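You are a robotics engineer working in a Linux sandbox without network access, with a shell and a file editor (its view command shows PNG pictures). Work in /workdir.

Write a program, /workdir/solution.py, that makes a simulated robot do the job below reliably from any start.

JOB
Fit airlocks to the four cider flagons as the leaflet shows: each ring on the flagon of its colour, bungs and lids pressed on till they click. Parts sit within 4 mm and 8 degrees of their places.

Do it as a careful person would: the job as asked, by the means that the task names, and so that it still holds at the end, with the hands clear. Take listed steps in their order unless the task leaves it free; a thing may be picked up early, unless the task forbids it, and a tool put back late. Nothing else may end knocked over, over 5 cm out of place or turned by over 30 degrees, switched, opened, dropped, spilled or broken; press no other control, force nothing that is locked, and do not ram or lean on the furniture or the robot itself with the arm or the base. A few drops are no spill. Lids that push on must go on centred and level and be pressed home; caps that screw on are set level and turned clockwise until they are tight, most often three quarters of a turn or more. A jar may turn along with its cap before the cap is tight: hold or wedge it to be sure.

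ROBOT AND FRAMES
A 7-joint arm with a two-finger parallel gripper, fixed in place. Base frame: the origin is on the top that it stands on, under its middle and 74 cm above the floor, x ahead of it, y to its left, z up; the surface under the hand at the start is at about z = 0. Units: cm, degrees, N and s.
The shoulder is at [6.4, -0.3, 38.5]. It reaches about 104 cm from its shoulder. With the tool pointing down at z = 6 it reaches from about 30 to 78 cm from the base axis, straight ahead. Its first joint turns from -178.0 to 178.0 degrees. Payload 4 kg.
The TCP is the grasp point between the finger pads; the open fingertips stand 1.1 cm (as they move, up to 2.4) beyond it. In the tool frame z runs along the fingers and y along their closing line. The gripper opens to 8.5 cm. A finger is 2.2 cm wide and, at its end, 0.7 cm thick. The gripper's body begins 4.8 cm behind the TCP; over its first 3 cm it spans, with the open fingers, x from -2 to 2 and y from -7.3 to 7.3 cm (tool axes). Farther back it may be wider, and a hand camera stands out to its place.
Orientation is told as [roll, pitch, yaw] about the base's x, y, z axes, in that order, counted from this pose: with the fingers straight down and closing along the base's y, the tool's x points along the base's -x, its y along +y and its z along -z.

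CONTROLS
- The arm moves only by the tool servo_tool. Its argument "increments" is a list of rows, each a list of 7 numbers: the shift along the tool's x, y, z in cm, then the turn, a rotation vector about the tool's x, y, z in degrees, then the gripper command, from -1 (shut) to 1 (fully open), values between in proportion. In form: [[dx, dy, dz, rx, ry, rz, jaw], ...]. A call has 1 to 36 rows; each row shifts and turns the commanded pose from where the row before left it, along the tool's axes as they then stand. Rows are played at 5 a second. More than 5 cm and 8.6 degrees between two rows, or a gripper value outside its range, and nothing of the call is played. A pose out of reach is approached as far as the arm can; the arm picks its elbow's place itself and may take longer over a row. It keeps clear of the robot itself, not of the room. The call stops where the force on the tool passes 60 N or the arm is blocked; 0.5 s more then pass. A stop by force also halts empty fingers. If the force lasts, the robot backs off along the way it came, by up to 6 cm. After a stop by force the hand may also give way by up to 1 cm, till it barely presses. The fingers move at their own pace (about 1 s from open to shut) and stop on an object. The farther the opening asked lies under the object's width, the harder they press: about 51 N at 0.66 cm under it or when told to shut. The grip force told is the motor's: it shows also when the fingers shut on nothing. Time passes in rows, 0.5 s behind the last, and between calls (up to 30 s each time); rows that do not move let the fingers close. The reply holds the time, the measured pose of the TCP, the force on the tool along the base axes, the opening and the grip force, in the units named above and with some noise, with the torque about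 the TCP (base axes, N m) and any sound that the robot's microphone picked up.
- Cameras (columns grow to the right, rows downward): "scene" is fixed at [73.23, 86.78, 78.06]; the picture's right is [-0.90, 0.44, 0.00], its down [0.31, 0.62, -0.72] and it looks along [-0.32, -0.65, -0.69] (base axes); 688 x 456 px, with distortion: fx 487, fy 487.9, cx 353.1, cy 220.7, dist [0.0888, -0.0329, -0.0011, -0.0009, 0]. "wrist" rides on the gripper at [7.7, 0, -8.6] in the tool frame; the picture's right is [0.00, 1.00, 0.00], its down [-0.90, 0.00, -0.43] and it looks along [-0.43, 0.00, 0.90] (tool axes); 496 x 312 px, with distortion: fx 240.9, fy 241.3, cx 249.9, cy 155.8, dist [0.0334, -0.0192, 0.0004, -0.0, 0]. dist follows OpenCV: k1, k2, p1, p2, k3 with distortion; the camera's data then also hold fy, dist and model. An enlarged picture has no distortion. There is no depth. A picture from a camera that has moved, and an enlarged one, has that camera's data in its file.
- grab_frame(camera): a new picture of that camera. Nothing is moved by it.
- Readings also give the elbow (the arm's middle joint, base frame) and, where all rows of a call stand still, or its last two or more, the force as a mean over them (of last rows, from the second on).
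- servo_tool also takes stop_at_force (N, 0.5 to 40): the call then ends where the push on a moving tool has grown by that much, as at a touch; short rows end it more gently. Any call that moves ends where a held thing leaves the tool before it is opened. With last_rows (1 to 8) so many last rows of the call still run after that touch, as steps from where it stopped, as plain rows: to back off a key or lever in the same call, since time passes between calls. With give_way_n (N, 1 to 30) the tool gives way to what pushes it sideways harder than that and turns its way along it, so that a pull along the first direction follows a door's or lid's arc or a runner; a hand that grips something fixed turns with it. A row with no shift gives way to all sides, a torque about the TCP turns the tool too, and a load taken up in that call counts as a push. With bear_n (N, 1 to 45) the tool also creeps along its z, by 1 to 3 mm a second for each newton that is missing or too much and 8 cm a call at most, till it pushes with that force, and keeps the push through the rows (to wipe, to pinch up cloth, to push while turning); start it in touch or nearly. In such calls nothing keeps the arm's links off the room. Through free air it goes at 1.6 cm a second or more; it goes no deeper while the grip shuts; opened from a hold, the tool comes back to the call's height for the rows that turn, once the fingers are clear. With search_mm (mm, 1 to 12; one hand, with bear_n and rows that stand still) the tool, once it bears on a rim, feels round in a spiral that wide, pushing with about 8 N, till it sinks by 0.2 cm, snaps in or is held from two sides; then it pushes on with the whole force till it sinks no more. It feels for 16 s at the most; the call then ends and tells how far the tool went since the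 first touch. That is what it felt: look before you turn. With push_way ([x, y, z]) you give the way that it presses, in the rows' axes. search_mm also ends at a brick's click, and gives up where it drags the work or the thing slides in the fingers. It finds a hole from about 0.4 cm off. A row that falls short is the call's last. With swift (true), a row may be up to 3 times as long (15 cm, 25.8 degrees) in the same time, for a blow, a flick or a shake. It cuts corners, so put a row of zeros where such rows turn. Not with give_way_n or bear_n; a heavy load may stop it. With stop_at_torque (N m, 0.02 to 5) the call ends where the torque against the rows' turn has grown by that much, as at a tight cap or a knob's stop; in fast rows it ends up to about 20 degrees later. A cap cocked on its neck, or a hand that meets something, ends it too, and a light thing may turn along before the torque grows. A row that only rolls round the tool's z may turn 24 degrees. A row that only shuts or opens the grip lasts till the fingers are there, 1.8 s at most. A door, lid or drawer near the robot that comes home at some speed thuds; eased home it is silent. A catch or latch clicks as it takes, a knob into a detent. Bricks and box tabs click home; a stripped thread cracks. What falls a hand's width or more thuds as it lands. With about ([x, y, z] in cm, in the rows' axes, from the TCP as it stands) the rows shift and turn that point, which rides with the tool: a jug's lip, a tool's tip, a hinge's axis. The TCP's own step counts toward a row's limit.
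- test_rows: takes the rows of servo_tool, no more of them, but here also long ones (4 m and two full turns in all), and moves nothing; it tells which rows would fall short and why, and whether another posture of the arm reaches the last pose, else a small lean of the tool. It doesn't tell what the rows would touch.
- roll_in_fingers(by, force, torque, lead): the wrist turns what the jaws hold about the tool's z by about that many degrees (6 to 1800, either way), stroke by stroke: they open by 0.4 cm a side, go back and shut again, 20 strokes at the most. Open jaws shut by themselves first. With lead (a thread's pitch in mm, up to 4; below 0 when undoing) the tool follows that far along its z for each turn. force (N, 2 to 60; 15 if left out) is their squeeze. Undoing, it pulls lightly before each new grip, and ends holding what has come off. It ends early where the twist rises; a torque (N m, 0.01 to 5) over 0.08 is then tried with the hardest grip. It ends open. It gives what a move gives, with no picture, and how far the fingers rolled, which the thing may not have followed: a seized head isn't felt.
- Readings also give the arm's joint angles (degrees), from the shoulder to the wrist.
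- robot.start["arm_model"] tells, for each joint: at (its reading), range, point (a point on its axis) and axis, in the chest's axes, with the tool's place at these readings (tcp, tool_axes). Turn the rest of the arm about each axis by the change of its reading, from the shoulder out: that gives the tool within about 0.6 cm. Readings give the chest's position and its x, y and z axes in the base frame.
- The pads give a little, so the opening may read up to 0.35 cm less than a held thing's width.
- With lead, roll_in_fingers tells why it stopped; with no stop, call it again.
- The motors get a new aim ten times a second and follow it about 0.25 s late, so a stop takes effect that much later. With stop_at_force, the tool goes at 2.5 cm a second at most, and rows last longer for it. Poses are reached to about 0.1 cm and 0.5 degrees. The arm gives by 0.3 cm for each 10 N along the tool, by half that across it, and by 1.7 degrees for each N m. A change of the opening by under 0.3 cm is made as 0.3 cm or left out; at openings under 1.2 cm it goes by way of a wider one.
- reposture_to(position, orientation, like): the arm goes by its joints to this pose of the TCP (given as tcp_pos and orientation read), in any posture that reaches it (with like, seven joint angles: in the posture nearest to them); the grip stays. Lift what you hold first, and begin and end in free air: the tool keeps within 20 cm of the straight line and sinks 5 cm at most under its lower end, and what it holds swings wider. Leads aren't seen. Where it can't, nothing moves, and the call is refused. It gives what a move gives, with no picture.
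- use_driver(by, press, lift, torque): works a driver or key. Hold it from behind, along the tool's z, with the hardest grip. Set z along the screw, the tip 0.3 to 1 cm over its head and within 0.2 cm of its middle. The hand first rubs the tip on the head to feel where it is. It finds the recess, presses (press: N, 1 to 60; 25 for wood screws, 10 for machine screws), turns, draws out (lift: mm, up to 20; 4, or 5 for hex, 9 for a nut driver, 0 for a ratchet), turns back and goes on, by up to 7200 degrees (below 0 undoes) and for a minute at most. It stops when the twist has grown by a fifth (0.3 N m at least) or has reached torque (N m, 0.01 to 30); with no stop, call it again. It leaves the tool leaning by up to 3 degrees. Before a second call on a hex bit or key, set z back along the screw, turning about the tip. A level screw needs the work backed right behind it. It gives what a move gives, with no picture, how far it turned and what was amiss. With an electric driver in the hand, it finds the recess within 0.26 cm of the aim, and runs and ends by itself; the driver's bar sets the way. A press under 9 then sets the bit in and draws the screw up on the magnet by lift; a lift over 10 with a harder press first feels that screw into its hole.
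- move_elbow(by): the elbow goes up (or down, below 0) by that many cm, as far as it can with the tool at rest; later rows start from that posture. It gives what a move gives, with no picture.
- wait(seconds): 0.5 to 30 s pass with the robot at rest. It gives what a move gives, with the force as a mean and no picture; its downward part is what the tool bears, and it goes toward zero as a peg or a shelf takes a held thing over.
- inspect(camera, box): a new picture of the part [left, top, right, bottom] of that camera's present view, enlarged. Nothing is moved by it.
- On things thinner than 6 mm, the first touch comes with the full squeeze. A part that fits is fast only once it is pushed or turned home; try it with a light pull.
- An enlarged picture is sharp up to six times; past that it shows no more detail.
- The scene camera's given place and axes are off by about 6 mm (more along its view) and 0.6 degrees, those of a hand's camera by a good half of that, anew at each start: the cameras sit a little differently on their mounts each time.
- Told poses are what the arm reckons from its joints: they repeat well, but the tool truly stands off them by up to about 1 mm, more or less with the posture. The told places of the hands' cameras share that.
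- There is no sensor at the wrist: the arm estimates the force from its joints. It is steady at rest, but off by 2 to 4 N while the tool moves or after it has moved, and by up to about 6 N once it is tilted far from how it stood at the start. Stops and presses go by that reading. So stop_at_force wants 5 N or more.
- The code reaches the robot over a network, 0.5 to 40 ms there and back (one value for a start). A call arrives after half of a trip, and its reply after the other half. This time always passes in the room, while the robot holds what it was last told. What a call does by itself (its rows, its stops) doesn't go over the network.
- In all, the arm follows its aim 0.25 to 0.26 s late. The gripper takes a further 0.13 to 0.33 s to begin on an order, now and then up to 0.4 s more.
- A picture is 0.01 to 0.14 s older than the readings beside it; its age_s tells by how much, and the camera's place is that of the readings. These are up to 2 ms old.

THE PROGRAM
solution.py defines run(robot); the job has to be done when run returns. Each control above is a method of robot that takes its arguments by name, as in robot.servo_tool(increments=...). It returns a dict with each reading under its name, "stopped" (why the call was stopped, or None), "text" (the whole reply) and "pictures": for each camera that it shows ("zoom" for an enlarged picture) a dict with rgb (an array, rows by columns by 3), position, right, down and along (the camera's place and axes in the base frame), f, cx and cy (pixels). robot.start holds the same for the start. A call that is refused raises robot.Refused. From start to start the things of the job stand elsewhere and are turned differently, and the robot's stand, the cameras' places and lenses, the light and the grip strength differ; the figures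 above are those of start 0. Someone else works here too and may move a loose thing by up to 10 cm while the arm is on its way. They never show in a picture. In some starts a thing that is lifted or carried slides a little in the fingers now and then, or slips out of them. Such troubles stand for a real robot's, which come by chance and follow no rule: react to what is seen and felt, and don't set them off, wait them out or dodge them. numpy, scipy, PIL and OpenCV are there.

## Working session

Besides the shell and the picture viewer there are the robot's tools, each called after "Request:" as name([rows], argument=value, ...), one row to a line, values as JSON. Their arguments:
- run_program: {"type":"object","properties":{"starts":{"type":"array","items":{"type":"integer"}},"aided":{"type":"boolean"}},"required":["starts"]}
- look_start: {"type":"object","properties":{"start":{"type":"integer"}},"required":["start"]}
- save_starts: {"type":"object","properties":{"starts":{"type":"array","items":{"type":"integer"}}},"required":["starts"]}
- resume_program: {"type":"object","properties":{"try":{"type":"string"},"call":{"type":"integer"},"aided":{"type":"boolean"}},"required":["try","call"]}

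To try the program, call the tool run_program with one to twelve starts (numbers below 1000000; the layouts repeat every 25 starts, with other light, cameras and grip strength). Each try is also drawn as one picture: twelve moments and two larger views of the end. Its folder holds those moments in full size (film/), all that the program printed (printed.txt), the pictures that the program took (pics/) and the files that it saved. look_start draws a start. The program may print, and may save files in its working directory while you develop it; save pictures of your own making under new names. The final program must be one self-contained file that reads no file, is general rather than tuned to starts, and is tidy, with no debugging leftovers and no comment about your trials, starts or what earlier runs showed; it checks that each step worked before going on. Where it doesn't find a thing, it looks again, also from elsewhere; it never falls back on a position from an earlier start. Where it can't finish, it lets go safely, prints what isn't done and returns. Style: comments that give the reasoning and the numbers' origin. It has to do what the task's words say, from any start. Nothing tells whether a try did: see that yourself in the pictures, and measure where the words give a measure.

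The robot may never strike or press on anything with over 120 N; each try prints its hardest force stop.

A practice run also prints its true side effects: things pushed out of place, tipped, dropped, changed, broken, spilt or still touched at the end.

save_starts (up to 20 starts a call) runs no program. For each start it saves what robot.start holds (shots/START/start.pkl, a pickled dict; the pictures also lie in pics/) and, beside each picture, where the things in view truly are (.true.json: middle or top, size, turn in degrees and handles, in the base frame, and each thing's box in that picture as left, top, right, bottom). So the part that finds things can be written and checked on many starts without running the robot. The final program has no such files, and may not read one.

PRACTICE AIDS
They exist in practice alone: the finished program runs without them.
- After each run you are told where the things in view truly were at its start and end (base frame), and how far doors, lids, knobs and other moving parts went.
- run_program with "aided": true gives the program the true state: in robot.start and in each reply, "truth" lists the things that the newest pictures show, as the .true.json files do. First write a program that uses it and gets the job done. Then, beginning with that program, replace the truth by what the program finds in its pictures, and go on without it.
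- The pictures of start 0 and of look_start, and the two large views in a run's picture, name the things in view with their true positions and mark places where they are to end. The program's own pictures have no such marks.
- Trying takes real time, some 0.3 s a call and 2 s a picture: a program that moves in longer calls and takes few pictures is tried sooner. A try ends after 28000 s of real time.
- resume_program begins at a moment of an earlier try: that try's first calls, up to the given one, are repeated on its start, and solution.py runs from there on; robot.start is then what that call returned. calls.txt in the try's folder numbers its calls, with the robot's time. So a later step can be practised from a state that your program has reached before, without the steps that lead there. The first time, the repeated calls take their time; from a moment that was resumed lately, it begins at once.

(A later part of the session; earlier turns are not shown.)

View /workdir/runs/013_start31/film.png

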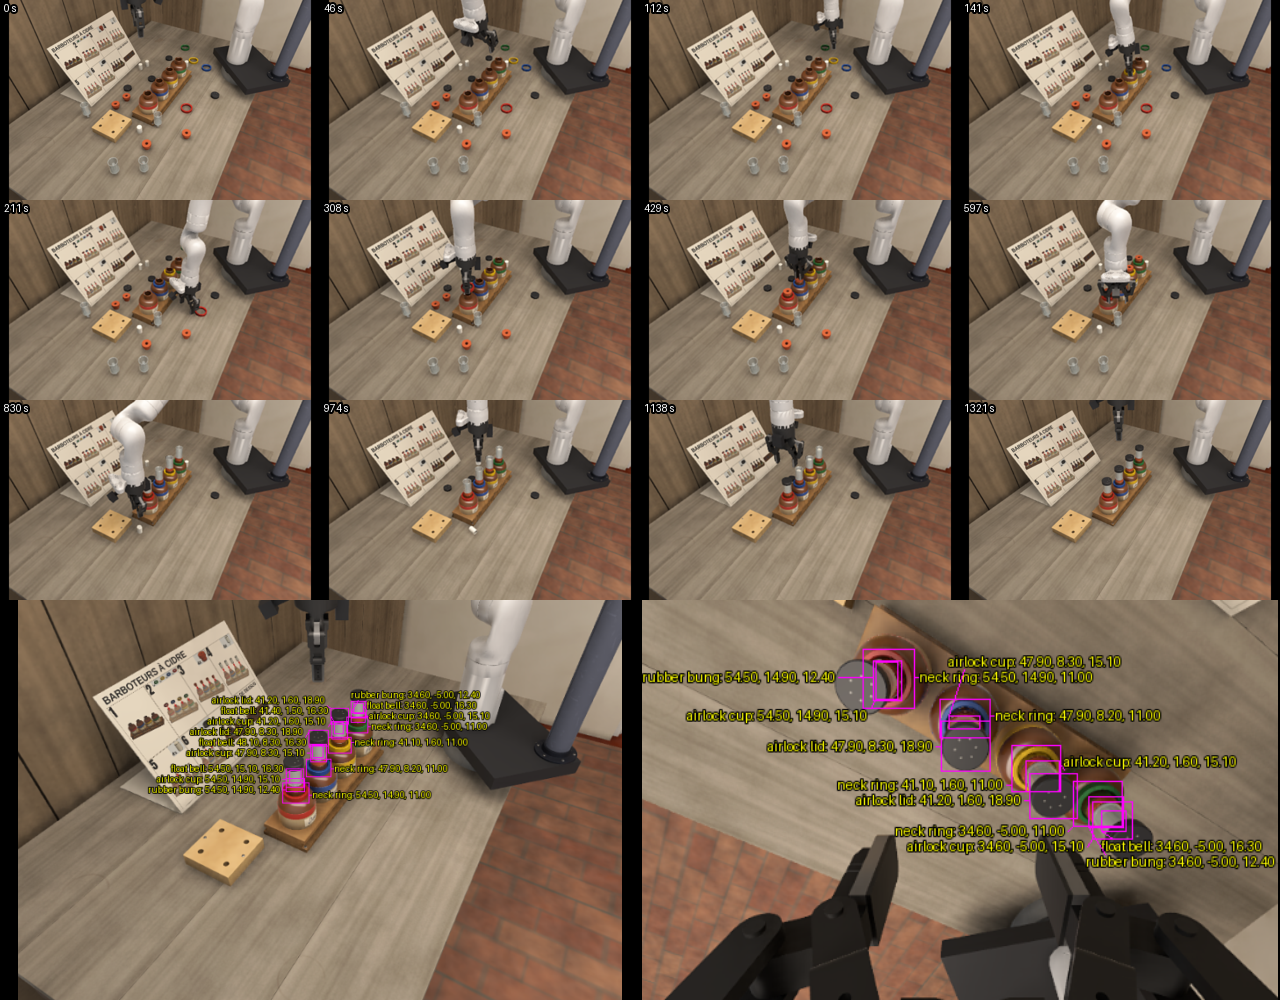

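```bash
cd /workdir && wc -l src/*.py solution.py && cat dev/build.sh
```

```text
    72 src/0_head.py
    70 src/1_shapes.py
   268 src/2_arm.py
   332 src/3_vision.py
   151 src/4_bench.py
   365 src/5_parts.py
   121 src/6_plan.py
   546 src/7_job.py
  1983 solution.py
  3908 total
#!/bin/bash
cd /workdir; cat src/[0-9]*.py "$@" > solution.py; python3 -m py_compile solution.py; cat src/[0-9]*.py > dev/sol.py
```

```bash
cd /workdir && cat src/0_head.py src/1_shapes.py src/2_arm.py
```

```text
"""Fit airlocks to four cider flagons: rings, bungs, cups, bells and lids, in the leaflet's order.

Lengths are in cm, angles in degrees and forces in N; places are in the base frame unless named otherwise.
"""
from contextlib import suppress
from dataclasses import dataclass, field, replace
from itertools import compress, permutations, product

import cv2
import numpy as np
from scipy import ndimage
from scipy.optimize import least_squares
from scipy.spatial.transform import Rotation

UP = np.array([0.0, 0.0, 1.0])
TOOL_DOWN = np.diag([-1.0, 1.0, -1.0])  # the tool's axes at orientation [0, 0, 0]


class Trouble(Exception):
    """A step didn't work; its text says what was seen or felt."""


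def unit(v):
    return v / np.maximum(np.linalg.norm(v, axis=-1, keepdims=True), 1e-9)


def turn(axis, degrees):
    """Rotation matrices about 'x', 'y' or 'z'; degrees may be an array."""
    a = np.radians(np.asarray(degrees, float))
    i, j = {"x": (1, 2), "y": (2, 0), "z": (0, 1)}[axis]
    m = np.zeros(a.shape + (3, 3)) + np.eye(3)
    m[..., i, i] = m[..., j, j] = np.cos(a)
    m[..., j, i], m[..., i, j] = np.sin(a), -np.sin(a)
    return m


def rotation(vector):
    """The rotation matrix for a rotation vector in degrees."""
    return Rotation.from_rotvec(vector, degrees=True).as_matrix()


def tool_axes(yaw, tilt):
    """The tool with a level closing line; a tilt above 0 points the fingers away from the camera's side."""
    return turn("z", yaw) @ turn("y", -np.asarray(tilt, float)) @ TOOL_DOWN


def swing(a, b):
    """The smallest rotation that takes direction a to direction b."""
    return Rotation.align_vectors([b], [a])[0].as_matrix()


def angle_between(a, b):
    return float(np.degrees(np.arccos(np.clip(unit(a) @ unit(b), -1, 1))))


def across(axis):
    """Two unit vectors square to the axis and to each other."""
    first = unit(np.cross(UP if abs(axis[2]) < 0.9 else [0.0, 1.0, 0.0], axis))
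    return first, np.cross(axis, first)


def circles(rings, count):
    """Points on level circles (radius, z) round the z axis, count on each."""
    a = np.linspace(0, 2 * np.pi, count, endpoint=False)
    return np.vstack([np.c_[radius * np.cos(a), radius * np.sin(a), np.full(count, z)] for radius, z in rings])


def grid(*values):
    """All combinations of the values, as one flat array for each."""
    return [g.ravel() for g in np.meshgrid(*values, indexing="ij")]


# ---------------------------------------------------------------------------------------------------------
# The things. All measures come from pictures of the hand's camera, taken from several sides.
# ---------------------------------------------------------------------------------------------------------

@dataclass(frozen=True, eq=False)
class Shape:
    """A round thing, with z counted along its axis from its foot."""
    name: str
    radius: float
    height: float
    rims: tuple  # sharp circular edges: (radius, z)
    walls: tuple = ()  # cylinders whose flanks show: (radius, from z, to z); the fingers take the first
    opaque: tuple = ()  # what hides edges: (inner radius, outer radius, from z, to z)
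    colours: tuple = ()  # those that it comes in
    marks: tuple = ()  # circles that show its colour from above: (radius, z)
    fallen_marks: tuple = ()  # the same for when it lies and for when it is upside down, if those are others
    badge: tuple = ()  # circles through a pattern by its top, where the outline doesn't tell top from foot
    plainness: float = 0.8  # the score that its edges usually get
    tilts: tuple = (0, 90, 180)  # the angles from upright at which it can rest on the bench
    reach: float = 0.0  # the z down to which the fingers may go without being in the way when it is fitted
    squeeze: float = 0.55  # this far under its width the fingers press with 25 N: firm, and no harm to thin plastic
    entry: float = 0.0  # the height over the bench at which its foot meets what takes it
    release: float = 0.0  # ... at which it is let go
    seat: float = 0.0  # ... and at which it is home

    @property
    def mouth(self):
        """Only the edges of its top."""
        return replace(self, rims=tuple(rim for rim in self.rims if rim[1] > self.height - 0.3), walls=())


RING_COLOURS = ("red", "blue", "yellow", "green")
RING = Shape("ring", 2.7, 1.2, rims=((2.7, 1.15), (2.7, 0.04), (2.06, 1.05), (2.06, 0.16)),
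             walls=((2.7, 0, 1.2),), opaque=((2.06, 2.7, 0, 1.2),), colours=RING_COLOURS, marks=((2.4, 0.9),),
             tilts=(0, 90),  # it is the same either way up
             reach=0.25, entry=12.7, release=10.45, seat=10.45)
BUNG = Shape("bung", 1.8, 2.9, rims=((1.8, 2.87), (1.8, 1.76), (0.73, 2.9), (0.52, 2.7), (1.27, 0.05)),
             walls=((1.8, 1.75, 2.9), (1.36, 0.3, 1.75)), opaque=((0.74, 1.8, 1.75, 2.9), (0.52, 1.3, 0, 2.7)),
             colours=("orange",), marks=((1.25, 2.7),),
             tilts=(0, 71, 180),  # on its side it rests on its collar and its plug
             reach=1.95, squeeze=0.8, entry=12.7, release=11.1, seat=10.97)
CUP = Shape("cup", 1.7, 7.8, rims=((1.7, 7.78), (1.43, 7.7), (1.7, 2.68), (0.54, 6.26), (0.45, 0.05)),
            walls=((1.7, 2.7, 7.8), (0.5, 0.1, 2.7)),
            opaque=((-1, 1.7, 2.7, 3.0), (1.43, 1.7, 2.7, 7.7), (-1, 0.47, 0.05, 6.2)),
            colours=("clear",), marks=((0.1, 1.3), (1.2, 3.5), (1.2, 5.3), (1.2, 7.2)), plainness=0.65,
            reach=4.6, entry=13.87, release=11.2, seat=11.2)
BELL = Shape("bell", 1.065, 3.3, rims=((1.065, 3.17), (1.065, 0.02), (0.88, 0), (0.76, 0.12)),
             walls=((1.065, 0, 3.3),), opaque=((-1, 1.065, 0.12, 3.17), (0.88, 1.065, 0, 3.17)), colours=("white",),
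             marks=((0.55, 3.3),), fallen_marks=(((0.4, 0.9), (0.4, 2.4)), ((0.95, 0),)),
             badge=((1.065, 2.92), (1.065, 2.975), (1.065, 3.03)),  # a dark seam
             plainness=0.7, reach=1.95, entry=19.0, release=17.25, seat=14.65)
LID = Shape("lid", 2.055, 1.3, rims=((1.93, 1.3), (2.055, 1.18), (2.055, 0.06), (1.9, 0)),
            walls=((2.055, 0, 1.3),), opaque=((-1, 2.055, 0, 1.18), (-1, 1.93, 0, 1.3)),
            colours=("dark",), marks=((1.5, 0.9),),
            badge=((0.82, 1.3), (0.9, 1.3), (0.98, 1.3)),  # six light dots
            reach=0.25, entry=19.0, release=18.4, seat=18.25)
PARTS = (RING, BUNG, CUP, BELL, LID)  # in the leaflet's order

NECK_TOP = 12.7
NECK = Shape("neck", 1.9, NECK_TOP, rims=((1.88, NECK_TOP), (1.55, NECK_TOP), (1.39, NECK_TOP - 0.17)),
             opaque=((1.5, 1.88, 10, NECK_TOP - 0.1),))
FLAGON_RADIUS, FLAGON_PITCH = 4.3, 9.5
BAND = (3.9, 7.65)  # a circle just inside the coloured band: its radius and height
TRAY = np.array([19.7, 5.25, 3.65])  # half its length, half its width, and its height
TRAY_FOOT = np.array([19.7, 5.6, 1.1])
BLOCK_TOP = 3.05
BLOCK = [(x, y, BLOCK_TOP) for x, y in ((-5.95, -5.95), (5.95, -5.95), (5.95, 5.95), (-5.95, 5.95))]
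LEAFLET = [(-21, 0, 0.1), (21, 0, 0.1), (21, -15.1, 26.3), (-21, -15.1, 26.3)]  # it faces +y and leans back by 30


# ---------------------------------------------------------------------------------------------------------
# The arm: reach, bulk and motion
# ---------------------------------------------------------------------------------------------------------

# From the robot's arm_model with all joints at zero; the links' 1 cm side steps are left out.
SHOULDER = np.array([6.0, 0.0, 38.5])
UPPER_ARM, FOREARM, WRIST_TO_TCP = 42.08, 31.43, 30.95
# The joints' ranges less a reserve, which covers those side steps and the last corrections.
JOINT_LOW = np.array([-165, -120, -1, 14, -91, -110, -163])
JOINT_HIGH = np.array([165, 120, 1, 140, 91, 110, 163])
ARM_REACH = 104
FULL_OPENING = 8.5


def posture(pos, axes):
    """Joint angles, with the elbow up and the wrist not flipped, for one or many poses of the tool."""
    wrist = pos - WRIST_TO_TCP * axes[..., 2] - SHOULDER
    reach = np.linalg.norm(wrist, axis=-1)
    bend = np.arccos(np.clip((reach ** 2 - UPPER_ARM ** 2 - FOREARM ** 2) / (2 * UPPER_ARM * FOREARM), -1, 1))
    lean = np.arccos(wrist[..., 2] / reach) - np.arctan2(FOREARM * np.sin(bend), UPPER_ARM + FOREARM * np.cos(bend))
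    q1, q2, q4 = np.degrees([np.arctan2(wrist[..., 1], wrist[..., 0]), lean, bend])
    m = np.swapaxes(turn("z", q1) @ turn("y", q2 + q4), -1, -2) @ axes @ turn("z", 180)
    side = np.where(m[..., 0, 2] < 0, -1, 1)
    q5 = -np.degrees(np.arctan2(side * m[..., 1, 2], side * m[..., 0, 2]))
    q6 = side * np.degrees(np.arccos(np.clip(m[..., 2, 2], -1, 1)))
    q7 = -np.degrees(np.arctan2(side * m[..., 2, 1], -side * m[..., 2, 0]))
    return np.stack([q1, q2, 0 * q1, q4, q5, q6, q7], -1)


def reachable(q):
    return ((q > JOINT_LOW) & (q < JOINT_HIGH)).all(-1)


def tool_pose(q):
    """The inverse of posture()."""
    upper = turn("z", q[..., 0]) @ turn("y", q[..., 1])
    fore = upper @ turn("y", q[..., 3])
    axes = fore @ turn("z", -q[..., 4]) @ turn("y", q[..., 5]) @ turn("z", 180 - q[..., 6])
    return SHOULDER + UPPER_ARM * upper[..., 2] + FOREARM * fore[..., 2] + WRIST_TO_TCP * axes[..., 2], axes


def fingertip(opening):
    """How far the tips stand beyond the TCP: the fingers swing on 5.75 cm links, from 1.1 (open) to 2.4."""
    return 1.1 + np.sqrt(5.75 ** 2 - (opening / 2 - 0.55) ** 2) - 4.4


def finger_balls(opening):
    """Balls (x, y, z, radius) that fill both fingers with their links, in the tool frame."""
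    tip, y = fingertip(opening), opening / 2
    balls = [(x, y + r, tip - back, r) for x in (-0.8, 0, 0.8)
             for back, r in ((0.3, 0.36), (0.9, 0.4), (1.6, 0.5), (2.4, 0.6), (3.2, 0.65))]
    knuckle = np.array([y + 2.6, tip - 5.1])
    crank = np.array([5.5 + opening / 12, -6.4 - opening / 3.7])
    joint, hub = np.array([y + 0.9, tip - 4.3]), np.array([1.3, -7.7])
    for a, b in ((knuckle, crank), (joint, hub), (joint, knuckle)):
        balls += [(x, *(a + (b - a) * t), 0.9) for x in (-1.2, 1.2) for t in (0, 0.33, 0.67, 1)]
    balls = np.array(balls)
    return np.vstack([balls, balls * [1, -1, 1, 1]])


# The rest of the hand as measured in the scene camera, with 0.5 cm to spare: the palm and the wrist, the camera
# on its bracket, the wide module behind it, and the box on the other side.
HAND_BALLS = np.array(
    [(0, y, -8.3, 2.7) for y in (-2, 0, 2)] + [(0, 0, z, 4.7) for z in (-12, -15, -18, -21, -24)]
    + [(0, 0, -30, 7.0), (8.2, 0, -9.7, 2.7), (5.3, 0, -11, 1.6)]
    + [(5.6, y, -15.7, 2.9) for y in (-2.7, 0, 2.7)] + [(-4.9, 0, z, 2.5) for z in (-9.1, -10.8)])


class Obstacles:
    """Upright cylinders (x, y, radius, bottom, top) and boxes (middle, axes, half sizes)."""

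    def __init__(self, cylinders=(), boxes=()):
        self.cylinders, self.boxes = list(cylinders), list(boxes)

    def __add__(self, other):
        return Obstacles(self.cylinders + other.cylinders, self.boxes + other.boxes)

    def grown(self, by):
        return Obstacles([np.add(c, [0, 0, by, -by, by]) for c in self.cylinders],
                         [(middle, axes, half + by) for middle, axes, half in self.boxes])

    def distances(self, points):
        """From each point to each obstacle; below 0 inside one."""
        x, y, radius, bottom, top = np.reshape(self.cylinders, (-1, 5)).T
        side = np.hypot(points[..., :1] - x, points[..., 1:2] - y) - radius
        end = np.abs(points[..., 2:] - (top + bottom) / 2) - (top - bottom) / 2
        found = [np.where((side > 0) & (end > 0), np.hypot(side, end), np.maximum(side, end))]
        for middle, axes, half in self.boxes:
            over = np.abs((points - middle) @ axes) - half
            found.append((np.linalg.norm(np.maximum(over, 0), axis=-1) + np.minimum(over.max(-1), 0))[..., None])
        return np.concatenate(found, -1)

    def distance(self, points):
        return self.distances(points).min(-1, initial=99.0)

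    def near(self, points, reach):
        """Those that come within reach of the points."""
        close = self.distances(points.reshape(-1, 3)).min(0) < reach
        return Obstacles(compress(self.cylinders, close), compress(self.boxes, close[len(self.cylinders):]))

    def hide(self, eye, points):
        """Which of the points are hidden from the eye."""
        middle = points.mean(0)
        steps = np.arange(0.6, min(36, np.linalg.norm(eye - middle) - 3), 0.9)[:, None]
        about = self.near(middle + unit(eye - middle) * np.r_[[[0]], steps], np.linalg.norm(points - middle, axis=1).max() + 1)
        return (about.distance(points[:, None] + unit(eye - points)[:, None] * steps) < 0).any(-1)

    def clearance(self, pos, axes, opening, load=None):
        """The gap round the hand, its load (balls in the tool frame) and the forearm, for one or many poses.

        The bench counts for the hand's body only: how low the fingers go is the business of the grasp.
        """
        fingers = finger_balls(opening)
        balls = np.vstack([HAND_BALLS, fingers] if load is None else [HAND_BALLS, fingers, load])
        middles = pos[..., None, :] + balls[:, :3] @ np.swapaxes(axes, -1, -2)
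        body, count = middles[..., :len(HAND_BALLS), :], len(HAND_BALLS)
        gap = (np.minimum(self.distance(body), body[..., 2]) - HAND_BALLS[:, 3]).min(-1)
        small = self.near(pos, 17).distance(middles[..., count:, :]) - balls[count:, 3]
        gap = np.minimum(gap, small.min(-1))
        q = posture(pos, axes)
        back = -(turn("z", q[..., 0]) @ turn("y", q[..., 1] + q[..., 3]))[..., None, :, 2]
        forearm = (pos - WRIST_TO_TCP * axes[..., 2])[..., None, :] + back * np.arange(6.0, 32, 6)[:, None]
        return np.minimum(gap, (self.distance(forearm) - 6.0).min(-1))


# The robot's own stand, measured in the scene camera: the pedestal, the arm's column, the mast and the plate.
STAND = Obstacles([(0, 0, 9.8, 0, 6), (6, 0, 5.0, 9, 44), (-5.4, 17, 3.5, 9, 150), (-5.4, 17, 5.5, 9, 11.5)],
                  [(np.array([0.5, 3.2, 7.8]), np.eye(3), np.array([10.7, 18.0, 2.0]))])


class Arm:
    """Moves the robot, and keeps its last readings."""

    def __init__(self, robot):
        self.robot = robot
        self.opening = FULL_OPENING  # as last asked for
        self.load = None  # balls round what is held, in the tool frame
        self.clicks = 0
        self.read(robot.start)
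        self.aim = (self.pos, self.axes)  # the commanded pose, from which the next row starts

    def read(self, reply):
        self.reply = reply
        self.pos = np.array(reply["tcp_pos"], float)
        self.axes = Rotation.from_euler("xyz", reply["orientation"], degrees=True).as_matrix() @ TOOL_DOWN
        self.width = float(reply["grip_width"])
        self.force = np.array(reply["ft_force"], float)
        self.clicks += any(line.startswith("heard") and ("snap" in line or "click" in line)
                           for line in reply.get("text", "").splitlines())
        return reply

    @property
    def grips(self):
        """Whether something keeps the fingers from the opening that they were asked for."""
        return self.width > self.opening + 0.12 and self.reply["finger_force"] > 3

    def follow(self, poses, step=3.0, rest=2, **options):
        """Goes through the poses in straight lines and rests; returns why the robot stopped, if it did."""
        rows, (pos, axes) = [], self.aim
        for goal, goal_axes in poses:
            rotation = Rotation.from_matrix(axes.T @ goal_axes).as_rotvec(degrees=True)
            count = int(np.ceil(max(np.linalg.norm(goal - pos) / step, np.linalg.norm(rotation) / 8, 0.1)))
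            for _ in range(count):
                rows.append([*(axes.T @ (goal - pos) / count), *(rotation / count)])
                axes = axes @ Rotation.from_rotvec(rotation / count, degrees=True).as_matrix()
            pos = goal
        rows = [[*map(float, row), 2 * self.opening / FULL_OPENING - 1] for row in rows + [[0] * 6] * rest]
        for first in range(0, len(rows), 36):
            if self.read(self.robot.servo_tool(increments=rows[first:first + 36], **options))["stopped"]:
                break
        self.aim = (self.pos, self.axes) if self.reply["stopped"] or "bear_n" in options else (pos, axes)
        if self.load is not None and not self.grips:
            self.load = None
            raise Trouble("the part has left the fingers")
        return self.reply["stopped"]

    def line(self, pos, axes=None, **options):
        return self.follow([(pos, self.aim[1] if axes is None else axes)], **options)

    def off(self, pos, axes):
        """How far the tool is from a pose, with a turn counted by what it does 6 cm from the TCP."""
        return np.linalg.norm(self.pos - pos) + 6 * Rotation.from_matrix(self.axes.T @ axes).magnitude()

    def settle(self, pos, axes, within):
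        """Goes to a pose in free air, and makes up for what the joints' friction leaves of the way."""
        self.line(pos, axes)
        for _ in range(2):
            if self.off(pos, axes) > within:
                self.aim = (self.pos, self.axes)
                self.line(pos, axes)

    def grip(self, opening):
        self.opening, self.load = float(np.clip(opening, 0, FULL_OPENING)), None
        self.follow([], rest=6)

    def feel_down(self, force):
        """Bears down on what is under the load, feels round for its hole, and pushes it in with that force."""
        self.follow([], bear_n=force, search_mm=3, push_way=(-UP @ self.axes).tolist())

    @staticmethod
    def raised(pos, axes, height):
        """The posture for this pose lifted to a height, and drawn in or out as far as the reach asks."""
        out = unit((pos - SHOULDER) * [1, 1, 0])
        shifts = np.array(sorted(np.arange(-24.0, 25, 2), key=abs))
        q = posture(pos + UP * max(height - pos[2], 0) + shifts[:, None] * out, axes + np.zeros((len(shifts), 3, 3)))
        start = posture(pos, axes)
        q[np.abs(q[:, 6] - start[6]) > 70, 4:] = start[4:]  # rather than flip over, the wrist stays as it is
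        return q[np.argmax(reachable(q))]

    def route(self, pos, axes, obstacles, detours=()):
        """Poses from here to there that keep clear, or None.

        The way is straight in the joints' angles, which keeps every joint off its ends. It leads by the first of
        the detours (lists of postures) that is clear; else directly, or over what is in the way, higher and higher.
        """
        opening = max(self.width, self.opening)
        ends = obstacles.clearance(np.array([self.pos, pos]), np.array([self.axes, axes]), opening, self.load)
        overs = [[self.raised(self.pos, self.axes, z), self.raised(pos, axes, z)] for z in range(16, 47, 6)]
        for between in (*detours, [], *overs):
            stations = [posture(self.pos, self.axes), *between, posture(pos, axes)]
            way, heights = [stations[0]], [self.pos[2]]
            for a, b in zip(stations, stations[1:]):
                count = int(np.ceil(np.abs((b - a) * [1, 1, 1, 1, 0.4, 0.5, 0.35]).max() / 2.2 - 1e-3))
                way += list(np.linspace(a, b, count + 1)[1:])
                heights += list(np.linspace(heights[-1], tool_pose(b)[0][2], count + 1)[1:])
            places, turns = tool_pose(np.array(way))
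            sag = np.maximum(heights - places[:, 2], 0)  # such a way hangs between its stations: that is made up for
            places[:, 2] += sag
            # 3 cm to spare, as the arm cuts corners; near the ends only as much as the ends themselves have.
            need = np.minimum.reduce([np.full(len(way), 3.0),
                                      ends[0] - 0.15 + 0.15 * np.linalg.norm(places - self.pos, axis=1),
                                      ends[1] - 0.15 + 0.15 * np.linalg.norm(places - pos, axis=1)])
            if sag.max() < 4 and (obstacles.clearance(places, turns, opening, self.load) >= need).all():
                return list(zip(places[1:], turns[1:])) + [(pos, axes)]
        return None

    def travel(self, pos, axes, obstacles, detours=()):
        """Goes to a pose in free air and comes to rest there; if that fails, it tries anew from high up."""
        for attempt in range(3):
            if attempt:
                self.straighten(obstacles)
            poses = self.route(pos, axes, obstacles, () if attempt else detours)
            if poses is None and attempt:
                raise Trouble("there is no clear way for the hand")
            if poses and not self.follow(poses, step=4.5, rest=3) and self.off(pos, axes) > 0.5:
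                self.aim = (self.pos, self.axes)
                self.follow(self.route(pos, axes, obstacles) or [], rest=3)
            if self.off(pos, axes) < 1.0:
                return
        raise Trouble("the arm doesn't reach its pose")

    def straighten(self, obstacles):
        """Rises over everything and takes the posture that the planning counts on."""
        pos, axes = tool_pose(self.raised(self.pos, self.axes, 42))
        if np.linalg.norm(pos - self.pos) > 0.5:
            self.follow(self.route(pos, axes, obstacles) or [(pos, axes)])
        now = np.degrees(np.arctan2(self.pos[1], self.pos[0] - SHOULDER[0]))
        for bearing, yaw in product((now, now / 2, 0), (180, 120, 240)):  # away from the mast, if need be
            pos, axes = turn("z", bearing) @ [42.0, 0, 0] + [SHOULDER[0], 0, 42], tool_axes(bearing + yaw, 0)
            angles = Rotation.from_matrix(axes @ TOOL_DOWN).as_euler("xyz", degrees=True)
            with suppress(self.robot.Refused):
                self.read(self.robot.reposture_to(position=pos.tolist(), orientation=angles.tolist(),
                                                  like=posture(pos, axes).tolist()))
                self.aim = (self.pos, self.axes)
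                return
        raise Trouble("the arm can't change its posture")
```

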